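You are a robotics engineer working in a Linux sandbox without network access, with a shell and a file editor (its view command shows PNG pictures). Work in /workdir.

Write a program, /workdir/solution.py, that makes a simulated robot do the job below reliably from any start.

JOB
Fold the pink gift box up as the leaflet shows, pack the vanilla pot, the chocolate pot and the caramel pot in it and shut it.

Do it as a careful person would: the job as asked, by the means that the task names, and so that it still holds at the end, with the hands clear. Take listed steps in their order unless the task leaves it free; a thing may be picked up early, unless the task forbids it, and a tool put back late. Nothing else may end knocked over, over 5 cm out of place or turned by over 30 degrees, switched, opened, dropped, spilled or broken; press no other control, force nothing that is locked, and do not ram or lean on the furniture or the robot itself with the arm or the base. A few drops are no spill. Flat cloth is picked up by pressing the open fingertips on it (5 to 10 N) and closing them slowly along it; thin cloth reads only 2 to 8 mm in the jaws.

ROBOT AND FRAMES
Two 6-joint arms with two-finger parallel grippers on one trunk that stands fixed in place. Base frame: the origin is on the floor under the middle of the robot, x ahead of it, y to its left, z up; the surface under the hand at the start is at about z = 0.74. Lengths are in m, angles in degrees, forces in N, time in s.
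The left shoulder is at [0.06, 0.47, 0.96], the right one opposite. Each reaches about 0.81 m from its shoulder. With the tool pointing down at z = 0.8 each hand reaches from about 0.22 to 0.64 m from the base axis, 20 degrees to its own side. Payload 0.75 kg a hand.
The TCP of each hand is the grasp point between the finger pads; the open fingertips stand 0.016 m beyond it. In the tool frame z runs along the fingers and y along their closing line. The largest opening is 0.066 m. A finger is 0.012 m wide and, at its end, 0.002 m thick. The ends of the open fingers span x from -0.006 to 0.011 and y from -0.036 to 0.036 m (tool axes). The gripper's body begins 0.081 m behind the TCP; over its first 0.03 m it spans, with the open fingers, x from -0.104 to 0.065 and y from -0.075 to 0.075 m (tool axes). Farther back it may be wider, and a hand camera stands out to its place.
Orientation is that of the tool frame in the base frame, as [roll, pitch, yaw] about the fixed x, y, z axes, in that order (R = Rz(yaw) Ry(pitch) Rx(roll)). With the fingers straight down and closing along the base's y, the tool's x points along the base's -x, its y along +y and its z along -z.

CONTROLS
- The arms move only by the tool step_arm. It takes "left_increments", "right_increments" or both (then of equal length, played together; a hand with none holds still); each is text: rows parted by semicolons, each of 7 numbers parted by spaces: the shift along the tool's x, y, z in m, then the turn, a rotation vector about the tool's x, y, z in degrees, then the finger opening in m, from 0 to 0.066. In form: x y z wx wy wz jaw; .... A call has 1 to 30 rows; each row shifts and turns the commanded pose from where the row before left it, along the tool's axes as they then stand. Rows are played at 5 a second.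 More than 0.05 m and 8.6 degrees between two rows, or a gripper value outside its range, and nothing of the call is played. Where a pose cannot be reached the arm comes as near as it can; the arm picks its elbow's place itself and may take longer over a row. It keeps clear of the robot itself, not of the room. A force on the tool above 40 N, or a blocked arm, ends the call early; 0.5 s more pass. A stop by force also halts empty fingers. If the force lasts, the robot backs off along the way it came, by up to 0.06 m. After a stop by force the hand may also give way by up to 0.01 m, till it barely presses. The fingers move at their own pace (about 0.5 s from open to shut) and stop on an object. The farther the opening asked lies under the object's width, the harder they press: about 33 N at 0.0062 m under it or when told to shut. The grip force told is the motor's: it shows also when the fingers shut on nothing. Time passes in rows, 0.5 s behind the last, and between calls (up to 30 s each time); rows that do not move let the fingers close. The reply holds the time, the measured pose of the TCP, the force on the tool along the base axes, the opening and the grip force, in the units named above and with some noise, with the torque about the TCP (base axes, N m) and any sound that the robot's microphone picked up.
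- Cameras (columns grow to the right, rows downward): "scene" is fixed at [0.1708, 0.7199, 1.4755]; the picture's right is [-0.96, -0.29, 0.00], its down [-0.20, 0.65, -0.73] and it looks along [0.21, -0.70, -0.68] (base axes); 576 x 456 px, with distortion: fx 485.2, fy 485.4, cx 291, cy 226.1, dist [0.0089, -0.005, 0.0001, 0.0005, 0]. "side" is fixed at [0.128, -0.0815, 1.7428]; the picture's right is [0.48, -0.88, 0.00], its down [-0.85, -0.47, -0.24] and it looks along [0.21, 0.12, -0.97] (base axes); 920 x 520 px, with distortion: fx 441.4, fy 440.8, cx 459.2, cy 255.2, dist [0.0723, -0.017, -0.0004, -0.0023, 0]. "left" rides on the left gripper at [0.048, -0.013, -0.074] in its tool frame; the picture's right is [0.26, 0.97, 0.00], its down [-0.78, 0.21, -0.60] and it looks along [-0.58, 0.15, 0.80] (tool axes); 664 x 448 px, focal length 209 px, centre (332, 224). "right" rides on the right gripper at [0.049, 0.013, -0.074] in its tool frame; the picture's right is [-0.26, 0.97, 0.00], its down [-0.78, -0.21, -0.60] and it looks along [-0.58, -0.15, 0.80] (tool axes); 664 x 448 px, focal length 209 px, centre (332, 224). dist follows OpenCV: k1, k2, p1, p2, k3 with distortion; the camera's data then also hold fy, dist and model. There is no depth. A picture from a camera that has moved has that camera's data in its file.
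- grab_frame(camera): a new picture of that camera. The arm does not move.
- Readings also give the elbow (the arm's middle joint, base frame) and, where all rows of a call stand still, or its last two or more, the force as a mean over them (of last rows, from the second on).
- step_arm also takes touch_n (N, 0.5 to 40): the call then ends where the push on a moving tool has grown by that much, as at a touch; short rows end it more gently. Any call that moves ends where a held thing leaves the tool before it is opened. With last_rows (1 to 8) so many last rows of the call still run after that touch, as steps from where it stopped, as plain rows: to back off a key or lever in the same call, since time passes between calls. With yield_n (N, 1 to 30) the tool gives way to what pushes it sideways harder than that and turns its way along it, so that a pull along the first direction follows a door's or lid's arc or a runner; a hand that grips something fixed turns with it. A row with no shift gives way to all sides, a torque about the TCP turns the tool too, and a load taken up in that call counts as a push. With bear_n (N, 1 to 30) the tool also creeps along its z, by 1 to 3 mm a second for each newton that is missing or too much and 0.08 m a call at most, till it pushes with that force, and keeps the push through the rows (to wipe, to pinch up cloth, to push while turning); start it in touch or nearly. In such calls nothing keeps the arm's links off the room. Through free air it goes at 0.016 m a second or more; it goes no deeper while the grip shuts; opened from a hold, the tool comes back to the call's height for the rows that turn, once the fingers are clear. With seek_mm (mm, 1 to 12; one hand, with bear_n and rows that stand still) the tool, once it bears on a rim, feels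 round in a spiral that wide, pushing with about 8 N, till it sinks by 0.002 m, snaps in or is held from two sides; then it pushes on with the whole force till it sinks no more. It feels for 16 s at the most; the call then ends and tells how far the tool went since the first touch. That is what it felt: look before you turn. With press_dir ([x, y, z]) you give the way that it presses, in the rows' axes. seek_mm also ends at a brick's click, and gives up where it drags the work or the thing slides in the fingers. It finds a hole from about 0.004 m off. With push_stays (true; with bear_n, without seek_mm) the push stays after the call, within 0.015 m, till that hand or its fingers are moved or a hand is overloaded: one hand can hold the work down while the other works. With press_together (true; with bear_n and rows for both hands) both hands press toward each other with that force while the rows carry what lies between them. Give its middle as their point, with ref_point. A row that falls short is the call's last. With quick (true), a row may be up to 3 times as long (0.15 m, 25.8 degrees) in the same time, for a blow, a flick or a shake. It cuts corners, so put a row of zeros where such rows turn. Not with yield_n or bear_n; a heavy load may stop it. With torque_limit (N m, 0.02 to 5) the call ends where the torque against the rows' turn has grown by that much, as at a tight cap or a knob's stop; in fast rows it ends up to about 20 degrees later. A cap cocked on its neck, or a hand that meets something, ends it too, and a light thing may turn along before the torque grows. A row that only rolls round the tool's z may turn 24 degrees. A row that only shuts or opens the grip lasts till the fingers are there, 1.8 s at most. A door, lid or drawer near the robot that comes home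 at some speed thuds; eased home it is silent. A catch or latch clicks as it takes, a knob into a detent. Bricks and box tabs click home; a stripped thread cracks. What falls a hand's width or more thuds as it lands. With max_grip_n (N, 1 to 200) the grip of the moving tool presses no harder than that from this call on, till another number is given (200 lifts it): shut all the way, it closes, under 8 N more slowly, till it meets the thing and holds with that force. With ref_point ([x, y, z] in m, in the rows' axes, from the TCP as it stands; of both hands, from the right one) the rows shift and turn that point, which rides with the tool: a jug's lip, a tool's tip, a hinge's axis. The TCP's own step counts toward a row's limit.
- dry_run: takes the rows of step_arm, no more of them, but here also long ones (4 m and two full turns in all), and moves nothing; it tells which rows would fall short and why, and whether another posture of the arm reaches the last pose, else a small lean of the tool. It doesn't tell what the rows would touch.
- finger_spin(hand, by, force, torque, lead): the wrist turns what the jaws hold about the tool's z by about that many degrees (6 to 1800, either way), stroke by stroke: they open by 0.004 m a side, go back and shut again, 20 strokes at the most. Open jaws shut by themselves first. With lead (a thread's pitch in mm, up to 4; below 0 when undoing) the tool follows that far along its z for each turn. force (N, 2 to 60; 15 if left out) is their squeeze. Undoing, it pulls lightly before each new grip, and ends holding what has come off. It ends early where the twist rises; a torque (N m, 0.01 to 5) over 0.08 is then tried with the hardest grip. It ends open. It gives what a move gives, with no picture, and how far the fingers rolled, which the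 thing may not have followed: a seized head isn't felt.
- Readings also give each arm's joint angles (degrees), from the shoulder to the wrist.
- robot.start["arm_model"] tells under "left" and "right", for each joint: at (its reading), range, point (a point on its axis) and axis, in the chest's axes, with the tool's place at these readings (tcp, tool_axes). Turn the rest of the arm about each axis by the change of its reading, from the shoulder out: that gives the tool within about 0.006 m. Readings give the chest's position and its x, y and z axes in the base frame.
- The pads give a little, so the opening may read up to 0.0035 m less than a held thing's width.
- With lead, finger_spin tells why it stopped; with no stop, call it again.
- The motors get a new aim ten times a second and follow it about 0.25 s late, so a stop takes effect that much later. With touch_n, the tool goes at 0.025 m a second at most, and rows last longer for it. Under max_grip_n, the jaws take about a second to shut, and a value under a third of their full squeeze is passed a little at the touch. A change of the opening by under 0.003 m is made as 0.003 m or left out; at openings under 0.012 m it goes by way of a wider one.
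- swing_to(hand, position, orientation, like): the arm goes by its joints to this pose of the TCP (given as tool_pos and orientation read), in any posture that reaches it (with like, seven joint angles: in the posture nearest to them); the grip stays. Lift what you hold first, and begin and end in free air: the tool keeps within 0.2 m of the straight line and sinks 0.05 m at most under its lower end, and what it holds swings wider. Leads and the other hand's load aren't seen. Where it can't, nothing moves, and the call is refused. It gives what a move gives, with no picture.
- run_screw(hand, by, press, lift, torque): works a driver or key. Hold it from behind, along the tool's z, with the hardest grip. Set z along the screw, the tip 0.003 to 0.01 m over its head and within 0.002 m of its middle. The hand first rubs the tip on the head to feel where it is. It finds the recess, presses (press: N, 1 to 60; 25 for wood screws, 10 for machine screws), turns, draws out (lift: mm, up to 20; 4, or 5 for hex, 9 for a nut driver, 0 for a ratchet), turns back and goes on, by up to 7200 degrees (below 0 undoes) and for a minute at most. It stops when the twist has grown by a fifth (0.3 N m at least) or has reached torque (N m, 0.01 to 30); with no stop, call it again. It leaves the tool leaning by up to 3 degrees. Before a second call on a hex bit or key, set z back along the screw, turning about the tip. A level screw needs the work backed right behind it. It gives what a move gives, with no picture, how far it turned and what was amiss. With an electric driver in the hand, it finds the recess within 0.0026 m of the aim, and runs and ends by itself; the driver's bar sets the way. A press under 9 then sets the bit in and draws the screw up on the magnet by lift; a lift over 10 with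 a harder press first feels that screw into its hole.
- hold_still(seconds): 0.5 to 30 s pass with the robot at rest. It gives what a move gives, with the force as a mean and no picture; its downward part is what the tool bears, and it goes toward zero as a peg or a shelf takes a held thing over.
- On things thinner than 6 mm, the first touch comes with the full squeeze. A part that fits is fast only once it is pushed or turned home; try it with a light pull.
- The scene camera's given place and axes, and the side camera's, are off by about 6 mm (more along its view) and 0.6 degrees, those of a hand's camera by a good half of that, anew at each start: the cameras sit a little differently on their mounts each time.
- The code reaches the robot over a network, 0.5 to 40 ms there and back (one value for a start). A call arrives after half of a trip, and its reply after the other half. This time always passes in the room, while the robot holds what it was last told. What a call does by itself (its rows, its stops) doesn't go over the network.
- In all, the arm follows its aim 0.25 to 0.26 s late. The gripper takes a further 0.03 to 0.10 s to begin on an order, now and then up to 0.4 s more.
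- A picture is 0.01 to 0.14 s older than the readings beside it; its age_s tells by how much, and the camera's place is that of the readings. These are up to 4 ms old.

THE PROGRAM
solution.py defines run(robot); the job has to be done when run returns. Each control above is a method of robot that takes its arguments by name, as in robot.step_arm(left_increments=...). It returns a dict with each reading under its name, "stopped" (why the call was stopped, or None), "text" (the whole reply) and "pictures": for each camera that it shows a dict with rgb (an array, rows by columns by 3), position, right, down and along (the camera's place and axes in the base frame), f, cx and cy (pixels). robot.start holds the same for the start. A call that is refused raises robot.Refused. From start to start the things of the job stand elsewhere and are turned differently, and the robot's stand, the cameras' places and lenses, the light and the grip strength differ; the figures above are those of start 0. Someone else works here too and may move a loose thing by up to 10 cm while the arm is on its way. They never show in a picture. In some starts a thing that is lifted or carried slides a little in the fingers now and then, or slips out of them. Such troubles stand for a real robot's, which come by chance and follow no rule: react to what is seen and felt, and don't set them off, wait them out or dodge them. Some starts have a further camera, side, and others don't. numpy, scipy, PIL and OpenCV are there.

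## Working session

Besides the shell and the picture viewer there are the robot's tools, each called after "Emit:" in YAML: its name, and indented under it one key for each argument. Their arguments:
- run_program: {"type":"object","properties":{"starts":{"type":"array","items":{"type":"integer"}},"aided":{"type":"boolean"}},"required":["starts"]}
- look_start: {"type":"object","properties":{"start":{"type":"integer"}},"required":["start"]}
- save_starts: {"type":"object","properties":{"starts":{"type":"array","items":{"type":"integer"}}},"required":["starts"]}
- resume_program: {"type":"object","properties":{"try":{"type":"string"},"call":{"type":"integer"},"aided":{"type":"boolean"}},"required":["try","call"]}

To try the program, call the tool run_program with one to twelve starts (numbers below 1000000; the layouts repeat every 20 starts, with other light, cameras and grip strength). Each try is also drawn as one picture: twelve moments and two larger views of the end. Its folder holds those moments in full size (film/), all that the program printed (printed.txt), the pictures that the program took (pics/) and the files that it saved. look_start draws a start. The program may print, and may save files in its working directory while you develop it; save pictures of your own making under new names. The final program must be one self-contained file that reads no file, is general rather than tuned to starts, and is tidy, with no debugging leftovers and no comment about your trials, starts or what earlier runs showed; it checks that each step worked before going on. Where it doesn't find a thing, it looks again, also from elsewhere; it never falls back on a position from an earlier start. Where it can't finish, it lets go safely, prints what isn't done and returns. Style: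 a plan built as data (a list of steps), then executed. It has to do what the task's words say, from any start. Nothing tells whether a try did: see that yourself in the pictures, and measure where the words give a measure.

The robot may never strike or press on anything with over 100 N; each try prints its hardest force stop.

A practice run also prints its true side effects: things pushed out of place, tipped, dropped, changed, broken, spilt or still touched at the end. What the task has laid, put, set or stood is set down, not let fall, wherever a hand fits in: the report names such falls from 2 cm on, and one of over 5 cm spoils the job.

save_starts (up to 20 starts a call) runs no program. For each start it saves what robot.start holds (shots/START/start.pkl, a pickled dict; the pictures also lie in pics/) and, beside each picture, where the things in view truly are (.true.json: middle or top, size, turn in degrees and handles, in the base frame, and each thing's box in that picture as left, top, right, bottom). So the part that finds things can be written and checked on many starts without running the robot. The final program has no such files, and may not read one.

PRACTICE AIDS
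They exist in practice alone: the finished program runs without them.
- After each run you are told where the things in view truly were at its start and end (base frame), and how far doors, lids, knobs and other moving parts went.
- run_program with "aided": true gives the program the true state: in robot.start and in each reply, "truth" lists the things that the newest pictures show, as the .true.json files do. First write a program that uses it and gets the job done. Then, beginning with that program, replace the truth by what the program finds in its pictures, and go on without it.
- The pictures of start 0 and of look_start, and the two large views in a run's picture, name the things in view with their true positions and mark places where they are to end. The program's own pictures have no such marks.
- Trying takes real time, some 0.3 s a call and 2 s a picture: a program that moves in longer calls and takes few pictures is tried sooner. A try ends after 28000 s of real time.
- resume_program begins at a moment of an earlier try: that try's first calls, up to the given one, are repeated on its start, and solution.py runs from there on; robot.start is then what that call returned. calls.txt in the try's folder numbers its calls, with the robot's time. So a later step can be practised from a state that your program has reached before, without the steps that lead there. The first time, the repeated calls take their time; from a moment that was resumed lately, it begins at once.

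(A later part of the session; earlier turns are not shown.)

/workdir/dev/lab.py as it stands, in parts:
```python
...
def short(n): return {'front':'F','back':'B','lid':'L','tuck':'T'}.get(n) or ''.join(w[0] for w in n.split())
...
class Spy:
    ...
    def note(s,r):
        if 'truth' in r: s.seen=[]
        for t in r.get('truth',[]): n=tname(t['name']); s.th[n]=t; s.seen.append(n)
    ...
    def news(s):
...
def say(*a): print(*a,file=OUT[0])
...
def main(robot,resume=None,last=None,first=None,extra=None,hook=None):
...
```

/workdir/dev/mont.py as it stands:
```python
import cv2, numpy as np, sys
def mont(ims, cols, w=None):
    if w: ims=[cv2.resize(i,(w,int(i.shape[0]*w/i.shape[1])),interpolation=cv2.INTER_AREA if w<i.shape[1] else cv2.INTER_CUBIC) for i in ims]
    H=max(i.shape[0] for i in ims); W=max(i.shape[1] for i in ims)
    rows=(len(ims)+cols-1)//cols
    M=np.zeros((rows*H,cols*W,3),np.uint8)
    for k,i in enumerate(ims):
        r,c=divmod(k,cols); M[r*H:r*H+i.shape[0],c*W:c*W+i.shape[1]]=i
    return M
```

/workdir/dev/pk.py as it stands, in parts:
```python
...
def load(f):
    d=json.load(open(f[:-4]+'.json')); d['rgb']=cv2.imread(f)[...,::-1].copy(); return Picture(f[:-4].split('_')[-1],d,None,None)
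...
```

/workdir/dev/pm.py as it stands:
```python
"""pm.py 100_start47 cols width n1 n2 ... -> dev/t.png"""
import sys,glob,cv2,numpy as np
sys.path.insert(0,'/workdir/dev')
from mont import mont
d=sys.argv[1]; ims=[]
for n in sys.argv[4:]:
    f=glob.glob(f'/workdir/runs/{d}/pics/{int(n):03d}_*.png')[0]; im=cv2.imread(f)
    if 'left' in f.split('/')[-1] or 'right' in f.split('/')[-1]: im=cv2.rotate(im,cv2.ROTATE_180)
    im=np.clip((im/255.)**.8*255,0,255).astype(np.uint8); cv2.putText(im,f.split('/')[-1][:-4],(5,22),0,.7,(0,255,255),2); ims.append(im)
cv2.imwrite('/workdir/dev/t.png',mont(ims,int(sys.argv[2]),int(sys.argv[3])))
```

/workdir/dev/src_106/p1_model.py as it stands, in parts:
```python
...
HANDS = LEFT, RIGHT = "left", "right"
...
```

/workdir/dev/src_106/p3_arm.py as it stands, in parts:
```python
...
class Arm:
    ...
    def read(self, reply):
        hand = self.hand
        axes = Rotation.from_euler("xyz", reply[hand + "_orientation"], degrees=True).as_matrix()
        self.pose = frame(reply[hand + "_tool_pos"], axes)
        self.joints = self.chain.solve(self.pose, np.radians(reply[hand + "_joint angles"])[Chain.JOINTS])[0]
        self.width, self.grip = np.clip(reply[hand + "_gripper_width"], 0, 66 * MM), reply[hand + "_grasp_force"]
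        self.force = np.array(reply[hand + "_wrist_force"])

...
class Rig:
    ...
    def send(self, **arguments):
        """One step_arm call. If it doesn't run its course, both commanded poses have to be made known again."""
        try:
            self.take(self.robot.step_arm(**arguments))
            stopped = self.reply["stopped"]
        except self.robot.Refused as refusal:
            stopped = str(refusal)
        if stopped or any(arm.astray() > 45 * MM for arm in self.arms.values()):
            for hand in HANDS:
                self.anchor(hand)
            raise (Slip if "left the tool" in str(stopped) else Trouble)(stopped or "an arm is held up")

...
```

View /tmp/m.png

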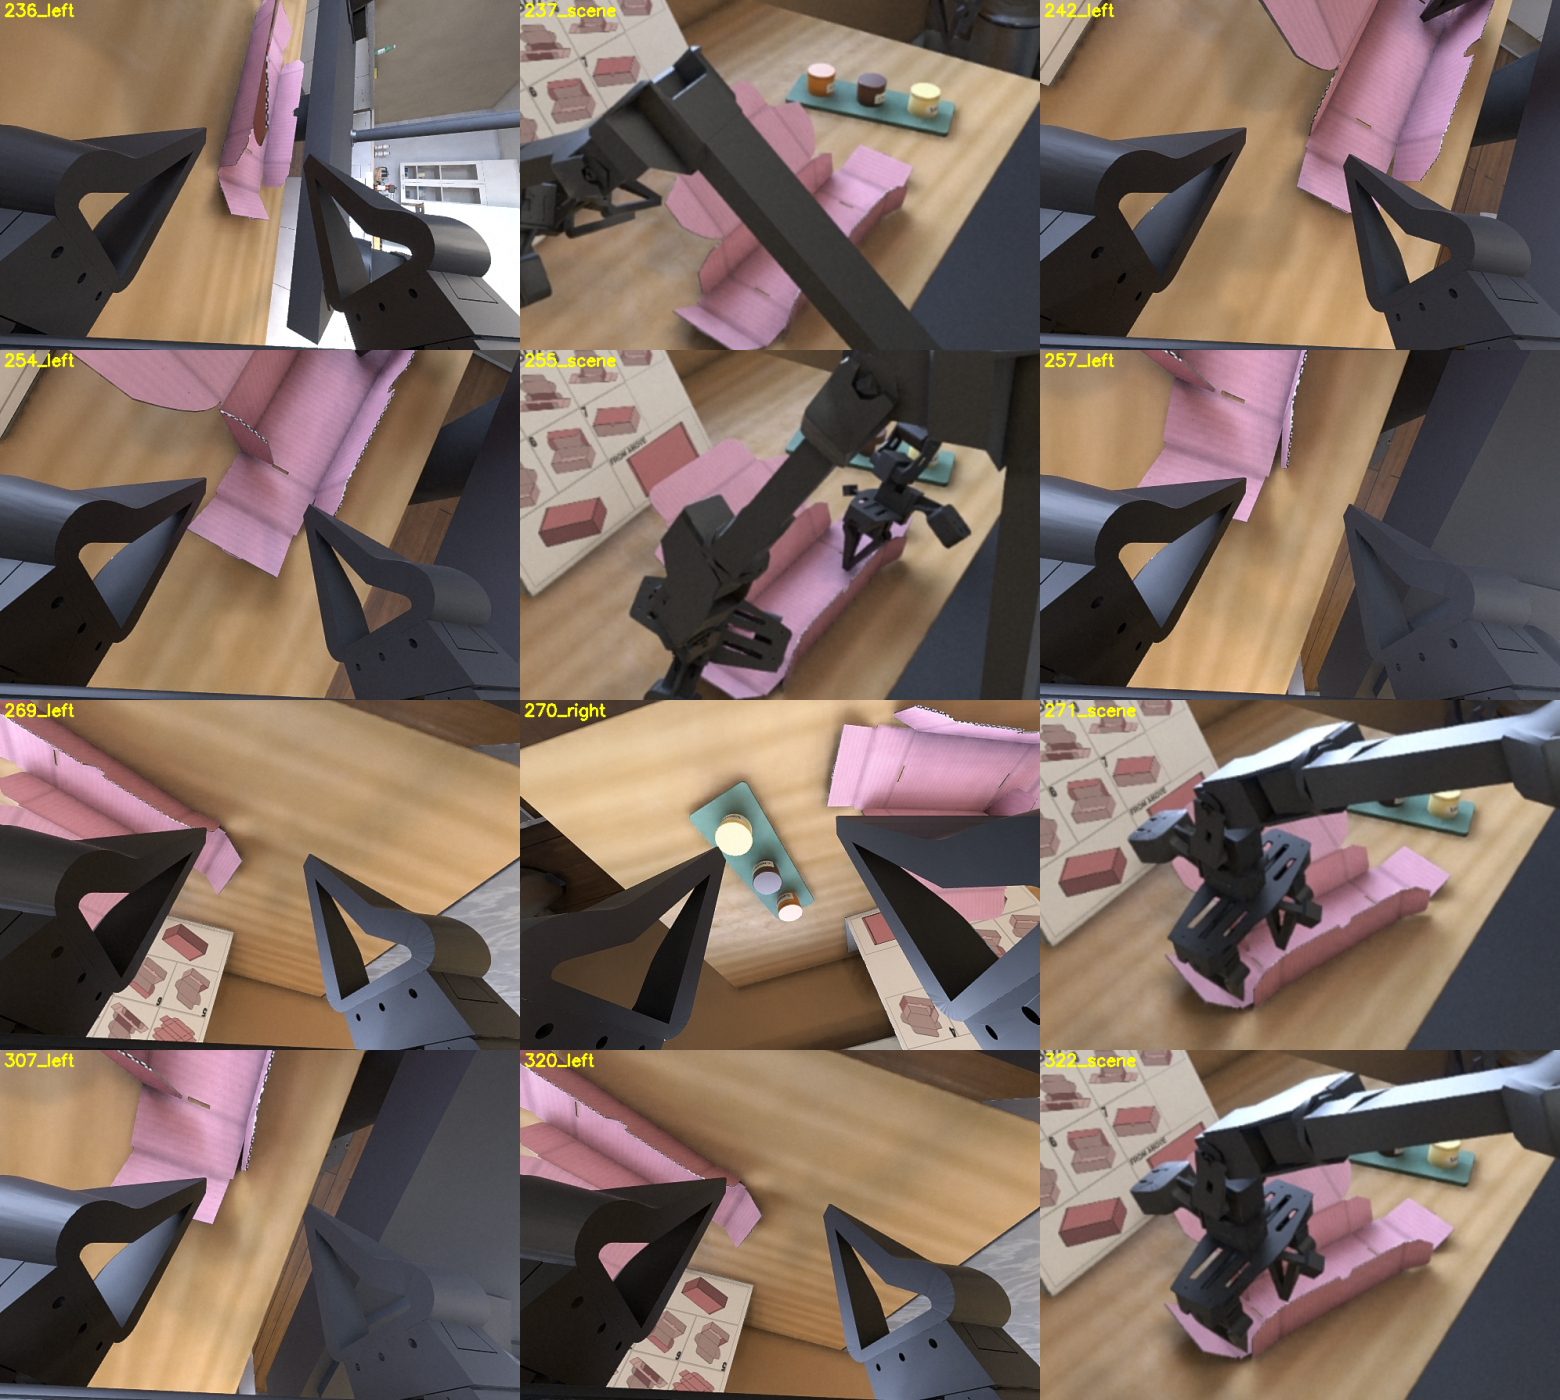

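```bash
cd /workdir; cat dev/lab.py; cat dev/stub.py; cat dev/sub.py; cat src/p6_ends.py
```

```text
"""Debug harness: logs estimate against truth, marks step boundaries, resumes. The program itself never sees the truth."""
import sys,pickle,glob,time,traceback,os
sys.path.insert(0,'/workdir/src')
import p9_plan as P
from p9_plan import *
np.set_printoptions(suppress=True,linewidth=220,precision=1)
def tname(n): return n.replace('pink gift box ','').replace(' flap','').replace('wall top','top').replace('lid wing','wing').replace(' wall','')
def short(n): return {'front':'F','back':'B','lid':'L','tuck':'T'}.get(n) or ''.join(w[0] for w in n.split())
def overlay(tr,p):
    im=np.clip((p.rgb[...,::-1]/255.)**.8*255,0,255).astype(np.uint8).copy()
    if p.clear is None: p.clear=tr.clear_view(p)
    e=cv2.Canny((p.clear*255).astype(np.uint8),50,100)>0; im[e]=(0,160,255)
    point,pixel,across,panel,on=tr.rims_in_view(p)
    for q,o in zip(pixel,on): cv2.circle(im,tuple(int(round(a*16)) for a in q),12,(255,255,0) if o else (0,255,0),-1,cv2.LINE_AA,4)
    return cv2.rotate(im,cv2.ROTATE_180) if p.camera in HANDS else im
class Spy:
    def __init__(s,robot): s.r=robot; s.start=robot.start; s.Refused=robot.Refused; s.n=0; s.th={}; s.shown={}; s.seen=[]; s.note(robot.start)
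    def note(s,r):
        if 'truth' in r: s.seen=[]
        for t in r.get('truth',[]): n=tname(t['name']); s.th[n]=t; s.seen.append(n)
    def __getattr__(s,k):
        f=getattr(s.r,k)
        def g(**kw):
            try: r=f(**kw)
            except s.Refused as e: s.n+=1; say(s.n,'REFUSED',k,str(e)[:150]); raise
            s.n+=1; s.note(r)
            extra=[l for l in r['text'].split('\n') if not l.startswith(('clock','left','right','chest','stops so'))]
            if extra and k!='grab_frame': say(s.n,'TEXT',[e[:130] for e in extra])
            return r
        return g
    def news(s):
        out=[]; b=s.th.get('pink gift box')
        if b:
            v=np.r_[np.array(b['centre'])*1000,b['yaw'],b['tilt']]
            if np.abs(v-s.shown.get('box',0)).max()>1.5: s.shown['box']=v; out.append('box %d,%d,%d %d t%d'%tuple(v.round()))
        for n in sorted(s.th):
            t=s.th[n]
            if 'now' in t and abs(t['now']-s.shown.get(n,0))>1.5: s.shown[n]=t['now']; out.append('%s=%.0f'%(short(n),t['now']))
            if n.endswith(' pot'):
                v=np.r_[np.array(t['centre'])*1000,t['tilt']]
                if np.abs(v-s.shown.get(n,0)).max()>2.5: s.shown[n]=v; out.append(n[:3]+' %d,%d,%d t%d'%tuple(v.round()))
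        return ' '.join(out)
OUT=[None]
def say(*a): print(*a,file=OUT[0])
def caller():
    for f in traceback.extract_stack()[::-1]:
        if any(k in f.filename for k in('p5_','p6_','p7_','p8_','p9_')): return '%s:%d'%(f.name,f.lineno)
    return ''
class Lab(Worker):
    def play(s,paths,free=False,**kw):
        try: Worker.play(s,paths,free,**kw)
        finally:
            D=s.tracker.desk(); txt=[]
            for h in paths:
                a=s.arms[h]; g=inv(D)@s.tracker.tool(h,paths[h][-1][0])@TIP; t=inv(D)@s.tip(h); Q=np.degrees([p[0] for p in paths[h]])
                txt.append(h[0]+' %.0f,%.0f,%.0f'%tuple(g[:3,3]/MM)+' e%.1f,%.1f,%.1f'%tuple((t-g)[:3,3]/MM)+' j%.1f/%.0f'%(a.width/MM,a.grip)+(' F%.0f,%.0f,%.0f'%tuple(D[:3,:3].T@a.force) if a.push.any() else '')+(' q5=%.0f'%Q[:,4].min() if Q[:,4].min()<12 else '')+(' q3=%.0f'%Q[:,2].min() if Q[:,2].min()<27 else ''))
            say(s.robot.n,caller(),*txt,'|',s.robot.news())
    def straight_path(s,*a,**k):
        path,miss=Worker.straight_path(s,*a,**k)
        if miss>.001: say('MISS %.1f'%(miss/MM),caller())
        return path,miss
    def picture(s,c):
        p=Worker.picture(s,c); p.n=s.robot.n; s.fresh.append(p); return p
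    def look(s,*cams,folds=()):
        s.fresh=[]; pre=pickle.dumps(s.tracker); r=Worker.look(s,*cams,folds=folds); s.report(pre,folds); return r
    def report(s,pre=None,folds=None):
        tr=s.tracker; th=s.robot.th; txt=[]
        for p in s.fresh: cv2.imwrite('ov_%03d_%s.jpg'%(p.n,p.camera),overlay(tr,p)); txt.append('%s %d/%d'%(p.camera[0],p.matches[:,1].sum(),len(p.matches)))
        if pre: pickle.dump((pre,folds,[(p.camera,cv2.imencode('.png',p.rgb)[1],{k:getattr(p,k) for k in('joints','jaws','told','focal','centre','lens')}) for p in s.fresh],{n:th[n] for n in s.robot.seen}),open('look_%03d.pkl'%s.robot.n,'wb'))
        if 'pink gift box' in th:
            b=th['pink gift box']; txt.append('err %.0f,%.0f,%.1f'%(*((tr.x[:2]-b['centre'][:2])/MM),np.degrees(tr.x[5])-b['yaw']))
            txt+=['%s %.0f%s(%.0f)'%(short(n),tr.angle(n),'!!' if abs(tr.angle(n)-th[n]['now'])>7 else '',th[n]['now']) for n in INDEX if n in th and n!='floor' and (n in (folds or ()) or (n in s.robot.seen and abs(tr.angle(n)-th[n]['now'])>4))]
        else: txt+=['box %.0f,%.0f,%.0f'%(*(tr.x[:2]/MM),np.degrees(tr.x[5]))]+['%s %.0f'%(short(n),tr.angle(n)) for n in folds or ()]
        say(s.robot.n,'look',caller(),*txt,'|',s.robot.news()); s.fresh=[]
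def main(robot,resume=None,last=None,first=None,extra=None,hook=None):
    OUT[0]=open('out.txt','w',buffering=1); spy=Spy(robot); states={}; Lab.fresh=[]; P.print=lambda *a:(say('>>',*a),print(*a))
    if isinstance(resume,list):
        def gap(r): return norm(pickle.loads(pickle.load(open(glob.glob(f'/workdir/runs/{r[0]}*/states.pkl')[0],'rb'))[r[1]])[0]['arms']['left'].pose[:3,3]-robot.start['left_tool_pos'])
        resume=min(resume,key=gap)
    if resume:
        states=pickle.load(open(glob.glob(f'/workdir/runs/{resume[0]}*/states.pkl')[0],'rb')); st,th,k=pickle.loads(states[resume[1]])
        job=Lab.__new__(Lab); job.__dict__.update(st); job.tracker.__dict__.setdefault('loose',BROAD.copy()); job.packed={n:box_point(job,job.tracker.pots[n]) for n in job.packed}; job.__dict__.setdefault('homes',list(job.tracker.pots.values())); job.robot=spy; job.reply=robot.start; spy.n=resume[1]; spy.th={**th,**spy.th}; states={c:v for c,v in states.items() if c<=resume[1]}
    else: job=Lab(spy); k=0
    if first is not None: k=first
    if extra: return extra(job)
    for i in range(k,len(PLAN) if last is None else last+1):
        step=PLAN[i]; states[spy.n]=pickle.dumps(({a:v for a,v in job.__dict__.items() if a not in('robot','reply','fresh')},spy.th,i)); pickle.dump(states,open('states.pkl','wb'))
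        say('== STEP',i,step.text,'@',spy.n,time.strftime('%M:%S'))
        try:
            if hook: hook(job,i)
            ok=carry_out(job,step)
        except Exception: say(traceback.format_exc()); return
        if job.fresh: job.report()
        if step.action in(find_pots,pack_pot): say('pots',*[n[:3]+' %.0f,%.0f,%.0f'%tuple((p-spy.th[n+' pot']['centre'])/MM-(0,0,21.5)) for n,p in job.tracker.pots.items() if n+' pot' in spy.th])
        if not ok: say('== FAILED',i,step.text); let_go(job); return
    states[spy.n]=pickle.dumps(({a:v for a,v in job.__dict__.items() if a not in('robot','reply','fresh')},spy.th,i+1)); pickle.dump(states,open('states.pkl','wb'))
    say('== END @',spy.n,time.strftime('%M:%S'))
import sys; sys.path.insert(0,'/workdir/dev')
import lab
def run(robot): lab.main(robot)
def sub(f,a,b,n=1):
    f='/workdir/src/'+{'1':'p1_model','2':'p2_vision','3':'p3_arm','4':'p4_worker','5':'p5_skills','6':'p6_ends','7':'p7_pots','8':'p8_lid','9':'p9_plan'}[str(f)]+'.py' if len(str(f))==1 else f
    s=open(f).read(); assert s.count(a)>=1,(f,a); assert n!=1 or s.count(a)==1,('many',f,a); open(f,'w').write(s.replace(a,b))
from p5_skills import *


# ---------------------------------------------------------------- the end walls
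# These moves lie in a plane across the end: places are (outward from the box's middle, up), in mm.

def slope(angle):
    return np.array([cos(angle), sin(angle)])


def end_aim(hand, tip, width, lean, push=0):
    """The outer fingertip at a place, the other a width inward of it, the hand leaning outward."""
    side = SIDE[hand]
    forward = np.interp(lean, [0, 28, 44], [-13, -2, 0]) if hand == LEFT else np.interp(lean, [0, 20, 44], [-18, -8, 2])
    out, up = np.array(tip) - width / 2 * slope(-lean)
    axes = turn(side * np.radians(lean) * V) @ tool_axes(0, 0, forward)
    return Aim(np.array([side * out, -8 if hand == LEFT else 0, up]), axes, width, push)


def ridge(outer, top):
    """Where the top strip meets the inner wall, for these angles of outer wall and strip."""
    return np.array([105.8, 0.75]) + 55.9 * slope(outer) + 5 * slope(outer + top)


def clamp_end(job, hand, push=12):
    """Grip a locked end wall low down, which presses it home and holds the box."""
    def aim(height, jaw):
        return end_aim(hand, (103.3, height), 0, 0).opened(jaw)

    if job.engaged[hand] != "end":
        job.approach(hand, aim(95, 66))
        job.engaged[hand] = "end"
        job.glide(hand, aim(70, 30), aim(20, 30))
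        job.go(hand, aim(8, 30), aim(5, 12), aim(3, 12).pushing(min(push, 4)))
        job.go(hand, *[aim(3, 0).pushing(min(push, 6))] * 3, aim(2, 0).pushing(push), max_grip_n=200)


def hold_for_end(job, hand):
    """The other hand holds the box: by the back ear while no end is locked, then by the locked end."""
    if hand == LEFT:
        clamp_end(job, RIGHT)
    elif job.engaged[LEFT] != "ear":
        stand_wall(job, "back")


def raise_end(job, hand):
    """Scoop the inner wall up, pinch it and pull the outer wall up by it."""
    def scoop(angle):
        return end_aim(hand, ridge(np.interp(angle, [25, 63], [0, 4]), 5) + 54.3 * slope(angle) - 17 * slope(63), 30, 27)

    def pull(outer):
        inner = np.interp(outer, [4, 40, 80], [63, 75, 90])
        return end_aim(hand, ridge(outer, 5) + 39 * slope(inner), 0, 90 - inner)

    hold_for_end(job, hand)
    start = end_aim(hand, (230, 7), 30, 27)
    job.approach(hand, start.moved(w=100).opened(66))
    job.glide(hand, start.moved(w=15))
    job.settle(hand, start)
    job.engaged[hand] = "pinch"
    job.go(hand, *[scoop(angle) for angle in ramp(22, 63, 4)],
           *[end_aim(hand, ridge(4, 5) + 39 * slope(63), width, 27) for width in (20, 10, 1)],
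           pull(4), pull(4), pull(4), max_grip_n=200)
    if not 0.4 < job.width(hand) < 4:
        raise Trouble(f"the {hand} hand missed the inner wall")
    job.go(hand, *[pull(angle) for angle in ramp(4, 80, 4)])
    if hand == RIGHT:
        job.slide_box(PACKING_PLACE, press=2)
        job.go(LEFT, job.here(LEFT).pushing(14))
    job.wait(SET_SECONDS)
    job.go(hand, *[pull(angle) for angle in ramp(80, 48, 6)], pull(48).opened(40))
    job.withdraw(hand, 40)
    job.inspect(hand, **{hand + " outer": 42, hand + " inner": 25})


def roll_over(job, hand):
    """Push the outer wall upright and the inner wall over and down, then squeeze the two together."""
    def by_inner_tip(out, up, width, lean):
        return end_aim(hand, (out, up) + width * slope(-lean), width, lean)

    if job.angle(hand + " inner") < 50:
        legs = [[(195, 72, 0, 25)], [(170, 74, 0, 25), (150, 84, 0, 27), (130, 90, 0, 30)],
                [(112, 91, 20, 36), (96, 87, 45, 44)], [(83, 77, 54, 44), (74, 66, 46, 34)]]
    else:
        legs = [[(122, 78, 60, 44)], [(92, 82, 60, 44), (71, 77, 54, 40)]]
    job.travel(hand, by_inner_tip(*legs[0][0]).moved(w=50))
    job.engaged[hand] = "push"
    for leg in legs + [[(69, 55, 41, 20), (69, 44, 39, 8)]]:
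        job.glide(hand, *[by_inner_tip(*place) for place in leg], step=6, swing=4)
    for way in ([end_aim(hand, (107.5, up), width, 0) for up, width in ((38, 32), (38, 26), (40, 20), (42, 15), (42, 10))],
                [end_aim(hand, (106.8, 42), 6, 0).opened(0)] * 6):
        with suppress(Slip):    # the inner wall may give way under the finger
            job.go(hand, *way, max_grip_n=200)
    if job.width(hand) > 6:
        job.squeeze(hand, 0)
    if not 4 < job.width(hand) < 8:
        raise Trouble("the double wall is not between the fingers")


def press_strip(job, hand, clicks):
    """The inner finger keeps the inner wall over its slot while the outer one swings up on the ridge and presses it down."""
    out, held = SIDE[hand] * U, job.here(hand).point

    def aim(swing, width, height, share=1, reach=0):
        body = unit(W - share * 0.29 * out - (0.3 + share * 0.17) * V)
        across = out * cos(swing + reach) + V * sin(swing + reach)
        span = width * unit(across * body[2] - W * (across @ body))
        inner = held[0] * U + (reach - 3 - 4.8 * sin(swing)) * out + np.interp(sin(swing), [0, 1], [held[1], -17]) * V + height * W
        return Aim(inner + span / 2, axes_from(body, SIDE[hand] * np.cross(span, body)), width, 4 * out)

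    job.go(hand, aim(0, 6, 42, 0).opened(0))
    job.go(hand, *[aim(swing, np.interp(swing, [0, 55], [10, 58]), np.interp(swing, [0, 60], [42, 40.5]), min(swing / 25, 1))
                   for swing in ramp(0, 84, 4)], aim(84, 58, 40.5))
    if job.gap_to(hand, aim(84, 58, 40.5)) < 9:
        job.go(hand, aim(84, 58, 36), aim(84, 58, 35).pushing(3 * out - 6 * W), step=2)
        for reach in (2, 4, 0):
            if job.clicks == clicks:
                job.go(hand, *[aim(84, 58, 34, reach=reach).pushing(2 * out - 8 * W)] * 4)
                job.bear_down(hand, aim(84, 58, 33, reach=reach), 34)
        job.go(hand, aim(84, 58, 34).pushing(0), aim(84, 58, 42, reach=-4).pushing(0))
    if job.clicks == clicks:
        job.go(hand, *[aim(swing, 62, 42, reach=-12).pushing(0) for swing in (70, 55)])
        raise Trouble("the tab has not clicked")
    job.go(hand, job.here(hand).moved(w=20))


def lock_end(job, hand):
    """Roll the inner wall over and press the strip down till the tab clicks into the floor."""
    rests = {LEFT: Aim((-140, 0, 1.5), tool_axes(0, -12, 3), 0, 15), RIGHT: Aim((104, 0, 57.5), tool_axes(-90, 18, -5), 0, 16)}
    tracker, clicks = job.tracker, job.clicks
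    hold_for_end(job, hand)
    if hand == RIGHT:
        job.go(LEFT, job.here(LEFT).pushing(6))
    try:
        roll_over(job, hand)
        for name, angle in (("outer", 89), ("top", 50), ("inner", 130)):
            tracker.expect(f"{hand} {name}", angle, 2)
        if off_place(job, PACKING_PLACE, 25 * MM, 8):
            job.slide_box(PACKING_PLACE, press=2)
        job.hold_floor(OTHER[hand], rests[OTHER[hand]])
        job.look(*HANDS)
        press_strip(job, hand, clicks)
    except Trouble:
        for name, angle in (("outer", 52), ("top", 32), ("inner", 74)):
            tracker.expect(f"{hand} {name}", angle, 6)
        job.withdraw(hand, wider=60)
        raise
    for name, angle in (("outer", 89.5), ("top", 92), ("inner", 88), ("front ear", 90), ("back ear", 90)):
        tracker.lock(f"{hand} {name}", angle)
    for name in ("front", "back"):
        tracker.lock(name, 89.5)
    job.inspect(hand)


def slide_to_pots(job):
    """Take the box by both ends to where the right hand reaches all of its floor, unless it stands there."""
    if off_place(job, PACKING_PLACE, 16 * MM, 5):
        for hand in HANDS:
            clamp_end(job, hand, push=2)
        job.slide_box(PACKING_PLACE, press=2)
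        for hand in HANDS:
            job.withdraw(hand, 100)
        job.inspect(RIGHT)
        if off_place(job, PACKING_PLACE, 20 * MM, 7):
            raise Trouble("the box has not come along")
```

```bash
cd /workdir; cp solution.py dev/built_106.py; cat > solution.py <<'E'
import sys; sys.path.insert(0,'/workdir/dev')
import lab
def run(robot): lab.main(robot,last=11)
E
python3 - <<'E'
import cv2,sys
sys.path.insert(0,'/workdir/dev')
from mont import mont
ims=[]
for s in (67,68,69,70,71,72,74,75,76,77,78):
    im=cv2.imread(f'/workdir/runs/106_start{s}/film.png'); 
    import glob
    f=sorted(glob.glob(f'/workdir/runs/106_start{s}/film/11_*'))[0]; im=cv2.imread(f); 
    h,w=im.shape[:2]; im=cv2.resize(im,(576,456)); cv2.putText(im,str(s),(5,25),0,.9,(0,255,255),2); ims.append(im)
cv2.imwrite('/tmp/m.png',mont(ims,4,480))
E
```

```text
(no output)
```

View /tmp/m.png

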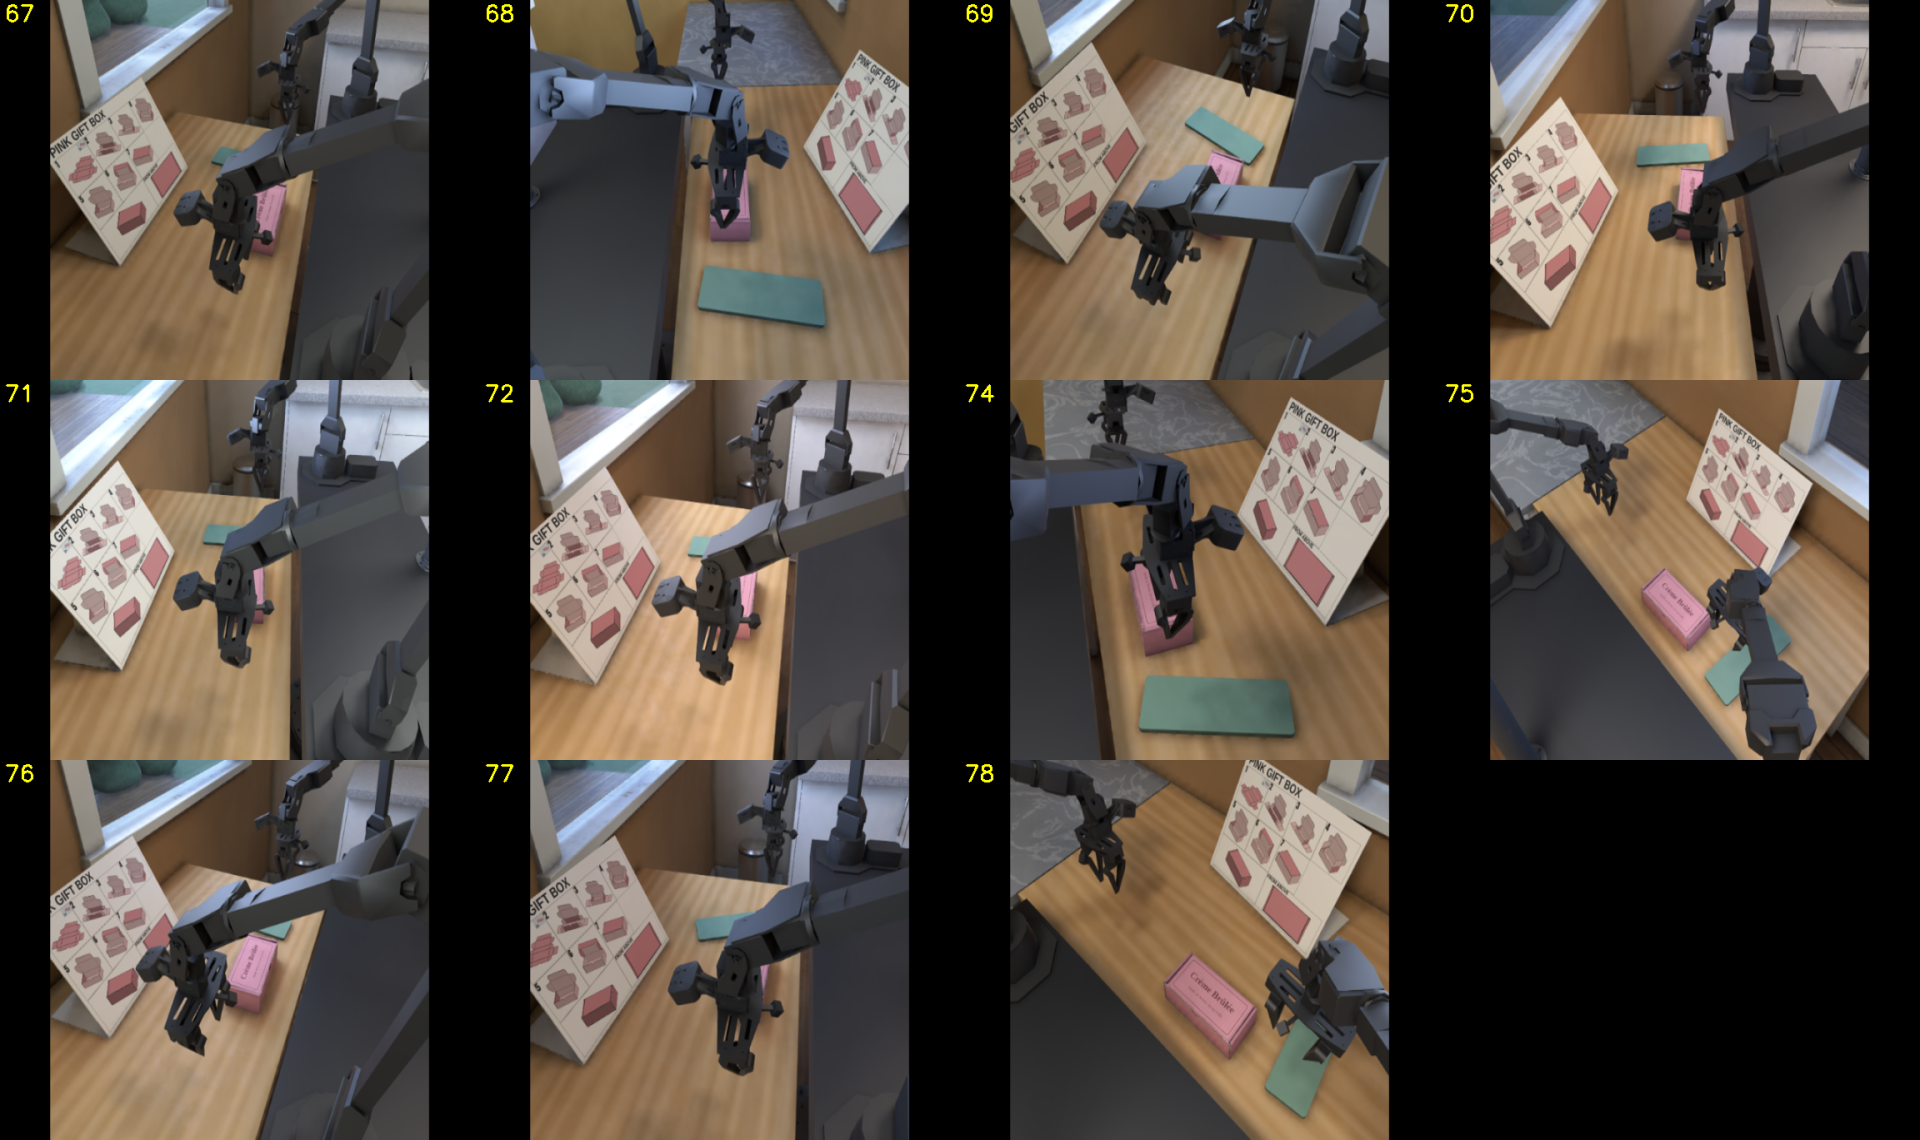

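Emit:
run_program:
  starts: [73]
  aided: true

```text
start 73: the program ran to its end; ended at 520 s after 213 calls; force stops 0; side effects: gift box is still touched; picture: runs/107_start73/film.png
truly, at the start (base frame, m): pink gift box middle [0.334, 0.161, 0.741], turned -109.0 degrees; vanilla pot middle [0.351, -0.203, 0.771], turned -89.0 degrees; pink gift box inside top [0.337, 0.16, 0.742], turned -109.0 degrees; chocolate pot middle [0.438, -0.182, 0.771], turned -77.0 degrees; caramel pot middle [0.526, -0.162, 0.771], turned -65.0 degrees; pot board middle [0.438, -0.182, 0.745], turned -77.0 degrees; pink gift box right inner wall middle [0.27, -0.022, 0.741], turned to -0.0 degrees (shut 90.0, open 0.0); pink gift box right lid wing middle [0.444, -0.003, 0.741], turned to 0.0 degrees (shut 90.0, open 0.0); pink gift box right back ear middle [0.365, 0.017, 0.741], turned to 0.0 degrees (shut 90.0, open 0.0); pink gift box right wall top middle [0.279, 0.006, 0.741], turned to -0.0 degrees (shut 90.0, open 0.0); pink gift box right front ear middle [0.219, 0.068, 0.741], turned to -0.0 degrees (shut 90.0, open 0.0); pink gift box front wall middle [0.259, 0.187, 0.741], turned to 0.0 degrees (shut 90.0, open 0.0); pink gift box right outer wall middle [0.289, 0.034, 0.741], turned to -0.0 degrees (shut 90.0, open 0.0); pink gift box back wall middle [0.408, 0.135, 0.741], turned to -0.0 degrees (shut 90.0, open 0.0); pink gift box left front ear middle [0.302, 0.305, 0.741], turned to -0.0 degrees (shut 90.0, open 0.0); pink gift box left outer wall middle [0.378, 0.287, 0.741], turned to -0.0 degrees (shut 90.0, open 0.0)
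truly, at the end (base frame, m): pink gift box middle [0.353, 0.189, 0.741], turned -94.0 degrees; vanilla pot middle [0.351, -0.203, 0.771], turned -89.0 degrees; pink gift box inside top [0.357, 0.189, 0.742], turned -94.0 degrees; chocolate pot middle [0.438, -0.182, 0.771], turned -77.0 degrees; caramel pot middle [0.526, -0.162, 0.771], turned -65.0 degrees; pink gift box right outer wall middle [0.345, 0.055, 0.741], turned to 0.0 degrees (shut 90.0, open 0.0); pink gift box right front ear middle [0.285, 0.068, 0.766], turned to -13.6 degrees (shut 90.0, open 0.0); pink gift box right wall top middle [0.343, 0.025, 0.741], turned to 1.0 degrees (shut 90.0, open 0.0); pink gift box front wall middle [0.298, 0.193, 0.768], turned to 80.6 degrees (shut 90.0, open 0.0); pink gift box right back ear middle [0.406, 0.06, 0.766], turned to -1.2 degrees (shut 90.0, open 0.0); pink gift box left front ear middle [0.326, 0.296, 0.771], turned to 86.1 degrees (shut 90.0, open 0.0); pink gift box left back ear middle [0.399, 0.292, 0.773], turned to 84.5 degrees (shut 90.0, open 0.0); pink gift box left inner wall middle [0.365, 0.38, 0.753], turned to 24.9 degrees (shut 90.0, open 0.0); pink gift box right inner wall middle [0.342, -0.001, 0.754], turned to 27.4 degrees (shut 90.0, open 0.0); pink gift box left wall top middle [0.364, 0.353, 0.741], turned to 0.8 degrees (shut 90.0, open 0.0); pink gift box back wall middle [0.413, 0.185, 0.768], turned to 70.8 degrees (shut 90.0, open 0.0)
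truly, parts that move: pink gift box right inner wall turns from 90 (shut) to 0 (open) degrees: -0 at the start, -0.1 to 55.2 on the way, 27.4 at the end; pink gift box right lid wing turns from 90 (shut) to 0 (open) degrees: 0 at the start, 0 to 0.2 on the way, 0.2 at the end; pink gift box right back ear turns from 90 (shut) to 0 (open) degrees: 0 at the start, -1.3 to 0.1 on the way, -1.2 at the end; pink gift box right wall top turns from 90 (shut) to 0 (open) degrees: -0 at the start, -2.9 to 5.4 on the way, 1 at the end; pink gift box right front ear turns from 90 (shut) to 0 (open) degrees: -0 at the start, -29.6 to 0.1 on the way, -13.6 at the end; pink gift box front wall turns from 90 (shut) to 0 (open) degrees: 0 at the start, 0 to 150.7 on the way, 80.6 at the end; pink gift box right outer wall turns from 90 (shut) to 0 (open) degrees: -0 at the start, -0.2 to 0.1 on the way, 0 at the end; pink gift box back wall turns from 90 (shut) to 0 (open) degrees: -0 at the start, -0.1 to 145.7 on the way, 70.8 at the end
  start the front wall: the flap has slipped out of the nip
  start the right end: the flap has slipped out of the nip
```

```bash
cd /workdir; grep -n "STEP\|END" runs/107_start73/out.txt | tail -8; sed -n '/STEP 11/,$p' runs/107_start73/out.txt | cut -c1-200; cat > solution.py <<'E'
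import sys; sys.path.insert(0,'/workdir/dev')
import lab, pickle
from lab import *
def run(robot):
    states=pickle.load(open('/workdir/runs/107_start73/states.pkl','rb'))
    call=[c for c in states if pickle.loads(states[c])[2]==11][0]
    def extra(job):
        job.robot.th={}; job.robot.note(robot.start)
        for h in HANDS: job.arms[h].read(robot.start)
        for c in ('scene','left','right'): job.robot.grab_frame(camera=c)
        say(job.robot.news())
        say({short(n):t['now'] for n,t in job.robot.th.items() if 'now' in t})
    lab.main(robot,resume=('107_start73',call),extra=extra)
E
```

```text
73:== STEP 5 start the left wing @ 84 19:43
86:== STEP 6 start the left end @ 98 20:44
99:== STEP 7 start the right end @ 112 21:45
133:== STEP 8 lift the back wall @ 151 23:55
149:== STEP 9 raise the back wall @ 168 25:27
162:== STEP 10 fold in the left back ear @ 182 27:13
178:== STEP 11 fold in the left front ear @ 199 28:18
191:== END @ 213 29:08
== STEP 11 fold in the left front ear @ 199 28:18
200 fold_ear:211 l -167,-76,92 e-0.8,-0.4,-0.7 j66.0/0 | 
201 look fold_ear:211 l 88/95 err 1,3,0.6 | 
202 fold_ear:213 l -156,-76,65 e-1.0,-0.8,-0.4 j0.0/26 | 
203 fold_ear:215 l -141,-76,28 e-0.0,-1.1,-1.1 j0.0/25 | 
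204 fold_ear:215 l -141,-76,28 e-0.1,1.4,-1.1 j0.0/26 | 
205 fold_ear:217 l -126,-23,31 e0.7,-2.2,-0.4 j0.0/26 | F=87 lfe=60
206 fold_ear:217 l -101,-15,30 e0.2,-0.1,-0.2 j0.0/26 | lfe=101
207 fold_ear:217 l -73,-30,28 e-0.9,0.5,0.4 j0.0/25 | F=82 lfe=145
209 fold_ear:219 l -118,-16,31 e0.1,-0.5,0.8 j0.0/26 | lfe=86
210 fold_ear:220 l -144,-13,96 e0.4,0.2,-0.1 j16.0/0 | 
211 fold_ear:220 l -144,-13,96 e-0.3,2.0,1.4 j66.0/0 | 
213 look fold_ear:220 l 113/123 s 106/107 err 1,3,0.5 F 81(81) lfe 87(86) | 
== END @ 213 29:08
```

Emit:
resume_program:
  try: "106_start73"
  call: 217
  aided: true

```text
start 73: the program ran to its end; ended at 496 s after 3 calls; force stops 1, the hardest at 40 N; side effects: gift box is still touched; picture: runs/108_start73/film.png
truly, at the start (base frame, m): pink gift box middle [0.334, 0.161, 0.741], turned -109.0 degrees; vanilla pot middle [0.351, -0.203, 0.771], turned -89.0 degrees; pink gift box inside top [0.337, 0.16, 0.742], turned -109.0 degrees; chocolate pot middle [0.438, -0.182, 0.771], turned -77.0 degrees; caramel pot middle [0.526, -0.162, 0.771], turned -65.0 degrees; pot board middle [0.438, -0.182, 0.745], turned -77.0 degrees; pink gift box right inner wall middle [0.27, -0.022, 0.741], turned to -0.0 degrees (shut 90.0, open 0.0); pink gift box right lid wing middle [0.444, -0.003, 0.741], turned to 0.0 degrees (shut 90.0, open 0.0); pink gift box right back ear middle [0.365, 0.017, 0.741], turned to 0.0 degrees (shut 90.0, open 0.0); pink gift box right wall top middle [0.279, 0.006, 0.741], turned to -0.0 degrees (shut 90.0, open 0.0); pink gift box right front ear middle [0.219, 0.068, 0.741], turned to -0.0 degrees (shut 90.0, open 0.0); pink gift box front wall middle [0.259, 0.187, 0.741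], turned to 0.0 degrees (shut 90.0, open 0.0); pink gift box right outer wall middle [0.289, 0.034, 0.741], turned to -0.0 degrees (shut 90.0, open 0.0); pink gift box back wall middle [0.408, 0.135, 0.741], turned to -0.0 degrees (shut 90.0, open 0.0); pink gift box left front ear middle [0.302, 0.305, 0.741], turned to -0.0 degrees (shut 90.0, open 0.0); pink gift box left outer wall middle [0.378, 0.287, 0.741], turned to -0.0 degrees (shut 90.0, open 0.0)
truly, at the end (base frame, m): pink gift box middle [0.353, 0.179, 0.741], turned -93.0 degrees; vanilla pot middle [0.351, -0.203, 0.771], turned -89.0 degrees; pink gift box inside top [0.357, 0.179, 0.742], turned -93.0 degrees; chocolate pot middle [0.438, -0.182, 0.771], turned -77.0 degrees; caramel pot middle [0.526, -0.162, 0.771], turned -65.0 degrees; pink gift box right front ear middle [0.288, 0.057, 0.767], turned to -14.8 degrees (shut 90.0, open 0.0); pink gift box right outer wall middle [0.347, 0.045, 0.741], turned to 0.1 degrees (shut 90.0, open 0.0); pink gift box left inner wall middle [0.362, 0.366, 0.764], turned to 34.1 degrees (shut 90.0, open 0.0); pink gift box front wall middle [0.299, 0.181, 0.769], turned to 83.7 degrees (shut 90.0, open 0.0); pink gift box right wall top middle [0.346, 0.015, 0.741], turned to -0.5 degrees (shut 90.0, open 0.0); pink gift box left wall top middle [0.361, 0.343, 0.746], turned to 2.0 degrees (shut 90.0, open 0.0); pink gift box right back ear middle [0.407, 0.051, 0.766], turned to -1.3 degrees (shut 90.0, open 0.0); pink gift box left front ear middle [0.299, 0.306, 0.767], turned to -14.8 degrees (shut 90.0, open 0.0); pink gift box left outer wall middle [0.359, 0.313, 0.743], turned to 5.0 degrees (shut 90.0, open 0.0); pink gift box left back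 ear middle [0.396, 0.282, 0.773], turned to 84.9 degrees (shut 90.0, open 0.0); pink gift box right inner wall middle [0.344, -0.013, 0.751], turned to 21.2 degrees (shut 90.0, open 0.0)
truly, parts that move: pink gift box right inner wall turns from 90 (shut) to 0 (open) degrees: -0 at the start, -0.1 to 44.8 on the way, 21.2 at the end; pink gift box right lid wing turns from 90 (shut) to 0 (open) degrees: 0 at the start, 0 to 1.3 on the way, 1.1 at the end; pink gift box right back ear turns from 90 (shut) to 0 (open) degrees: 0 at the start, -1.3 to 1.3 on the way, -1.3 at the end; pink gift box right wall top turns from 90 (shut) to 0 (open) degrees: -0 at the start, -0.5 to 8.3 on the way, -0.5 at the end; pink gift box right front ear turns from 90 (shut) to 0 (open) degrees: -0 at the start, -31.9 to 0.1 on the way, -14.8 at the end; pink gift box front wall turns from 90 (shut) to 0 (open) degrees: 0 at the start, 0 to 151.2 on the way, 83.7 at the end; pink gift box right outer wall turns from 90 (shut) to 0 (open) degrees: -0 at the start, -0.2 to 0.5 on the way, 0.1 at the end; pink gift box back wall turns from 90 (shut) to 0 (open) degrees: -0 at the start, -0.1 to 146.7 on the way, 71.8 at the end
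```

```bash
cd /workdir; awk '$2>190 && $2<320' runs/106_start73/calls.txt | cut -c1-110 | sed 's/ s / /; s/step_arm/s/; s/grab_frame/G/' | tr '\n' '|'; echo; ls runs/106_start73/pics | grep png | sed -n 20,48p | tr '\n' ' '; echo; sed -n '/STEP 6/,/STEP 7/p' runs/107_start73/out.txt | cut -c1-170; grep -h "force on the tool\|passed its limit" runs/10[0-6]_*/printed.txt | cut -c1-110 | sort | uniq -c
```

```text
103 190.7 s|104 192.4 s|105 193.2 s|106 199.3 s|107 205.3 s|108 210.3 s|109 214.1 s|110 215.0 s|111 215.8 swing_to|112 216.5 swing_to|113 218.7 s|114 221.8 s|115 224.0 s|116 227.5 s|117 227.6 G|118 227.6 G|119 227.7 G|120 259.6 s|121 262.2 s|122 263.1 s|123 263.1 G|124 263.2 G|125 264.9 s|126 265.0 G|127 265.1 G|128 266.5 s|129 268.2 s|130 270.5 s|131 271.7 s|132 273.3 s|133 273.4 G|134 273.4 G|135 275.6 s|136 275.6 G|137 275.6 G|138 279.6 s|139 280.9 s|140 282.7 s|141 284.8 s|142 284.8 G|143 286.1 s|144 286.8 s|145 288.4 s|146 289.1 s|147 295.3 s|148 301.8 s|149 306.8 s|150 310.1 s|151 310.1 G|152 310.2 G|153 314.9 s|154 318.4 s|
037_right.png 044_left.png 058_left.png 059_scene.png 064_left.png 065_right.png 066_scene.png 073_left.png 088_left.png 089_scene.png 091_left.png 104_left.png 105_scene.png 107_left.png 121_left.png 122_scene.png 124_left.png 144_left.png 145_right.png 146_scene.png 151_left.png 152_right.png 154_left.png 155_right.png 162_left.png 163_right.png 165_left.png 166_right.png 171_left.png 
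== STEP 6 start the left end @ 98 20:44
99 pry:80 l -190,22,50 e3.7,1.6,2.0 j65.7/0 | 
100 look pry:80 l 99/100 err -1,2,0.0 | 
101 pry:82 l -190,22,8 e-0.5,-0.2,0.7 j65.7/0 | 
102 pry:82 l -190,22,8 e-0.7,0.4,-0.9 j65.7/0 | 
103 pry:82 l -190,22,8 e-0.3,-0.7,-0.8 j65.7/0 | 
104 pry:84 l -190,22,-1 e-0.4,-0.2,-0.0 j65.7/0 F-2,-3,22 | 
105 pry:86 l -190,22,-1 e-0.2,-0.1,-0.2 j65.4/0 F-3,-1,32 | lt=2
107 pry:95 l -187,22,8 e-0.9,-0.1,-0.6 j61.9/5 F-5,-10,25 | li=10 lt=9
108 pry:95 l -178,22,20 e-3.7,0.3,0.2 j57.4/4 F-7,-10,29 | li=50 lt=2
109 pry:95 l -178,22,20 e-3.8,0.4,0.1 j57.4/4 F0,0,30 | 
110 pry:99 l -190,22,70 e0.9,2.9,0.3 j64.2/0 | li=25
112 look pry:102 l 84/88 s 120/124 err 0,1,0.2 li 24(25) | 
== STEP 7 start the right end @ 112 21:45
      1   fold in the left front ear: stopped in row 2 (right hand): the force on the tool passed its limit at 40 N (t
      1   fold in the left front ear: stopped in row 6 (right hand): the force on the tool passed its limit at 40 N (t
      1   start the front wall: stopped in row 1 (left hand): the force on the tool passed its limit at 44 N (the read
      1   start the front wall: stopped in row 5 (left hand): the force on the tool passed its limit at 44 N (the read
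      1   start the front wall: stopped in row 5 (left hand): the force on the tool passed its limit at 45 N (the read
      1   start the left end: stopped in row 2 (left hand): the force on the tool passed its limit at 40 N (the readin
      1   start the right end: stopped in row 2 (left hand): the force on the tool passed its limit at 40 N (the readi
```

```bash
cd /workdir; ls runs/106_start73/pics | grep png | sed -n 48,53p | tr '\n' ' '; python3 dev/pm.py 106_start73 3 560 124 144 146 151 171 $(ls runs/106_start73/pics | grep png | sed -n 49p | cut -c1-3); grep -h "pry:99" -B3 runs/105_*/out.txt | grep -v look | grep "pry:9" | awk '{print $2,$7}' | head -0; for f in runs/105_*/out.txt; do grep -E "pry:(86|95)" $f | awk '{for(i=1;i<=NF;i++) if($i ~ /^F-?[0-9]/){split(substr($i,2),a,","); printf "%d ", sqrt(a[1]^2+a[2]^2+a[3]^2)} if($2=="pry:86") printf "* "}'; echo; done
```

```text
171_left.png 182_left.png 183_scene.png 187_left.png 200_left.png 201_scene.png 27 * 23 24 17 27 * 27 31 32 27 * 23 16 25 * 21 22 21 28 * 24 27 27 28 * 16 22 24 
26 * 22 24 22 25 * 20 21 23 26 * 24 23 26 26 * 13 24 27 
7 * 13 * 27 * 33 * 24 27 25 27 * 27 19 24 * 25 24 27 20 * 20 25 25 25 * 14 15 27 * 16 22 25 
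25 * 24 25 26 24 * 26 23 27 25 * 26 26 26 24 * 16 21 23 
25 * 26 28 25 27 * 23 21 24 23 * 24 24 25 25 * 15 20 22 
26 * 27 13 24 * 28 30 29 25 * 27 28 28 26 * 27 23 24 28 * 15 20 20 
28 * 25 28 30 29 * 23 17 25 * 22 23 22 25 * 23 26 27 27 * 16 21 26 
4 * 20 * 18 * 12 28 * 25 29 27 26 * 23 25 28 22 * 18 20 22 25 * 14 19 22 
23 * 25 30 27 25 * 24 18 24 * 24 23 26 29 * 22 26 26 25 * 13 19 22 
27 * 24 26 29 22 * 21 20 26 30 * 23 23 25 27 * 16 25 25 
29 * 12 27 * 25 15 26 * 21 22 25 26 * 22 23 23 29 * 27 26 24 28 * 14 21 23 
33 * 28 28 30 24 * 22 16 24 * 21 23 22 22 * 23 26 29 27 * 15 23 25 29 * 14 19 
```

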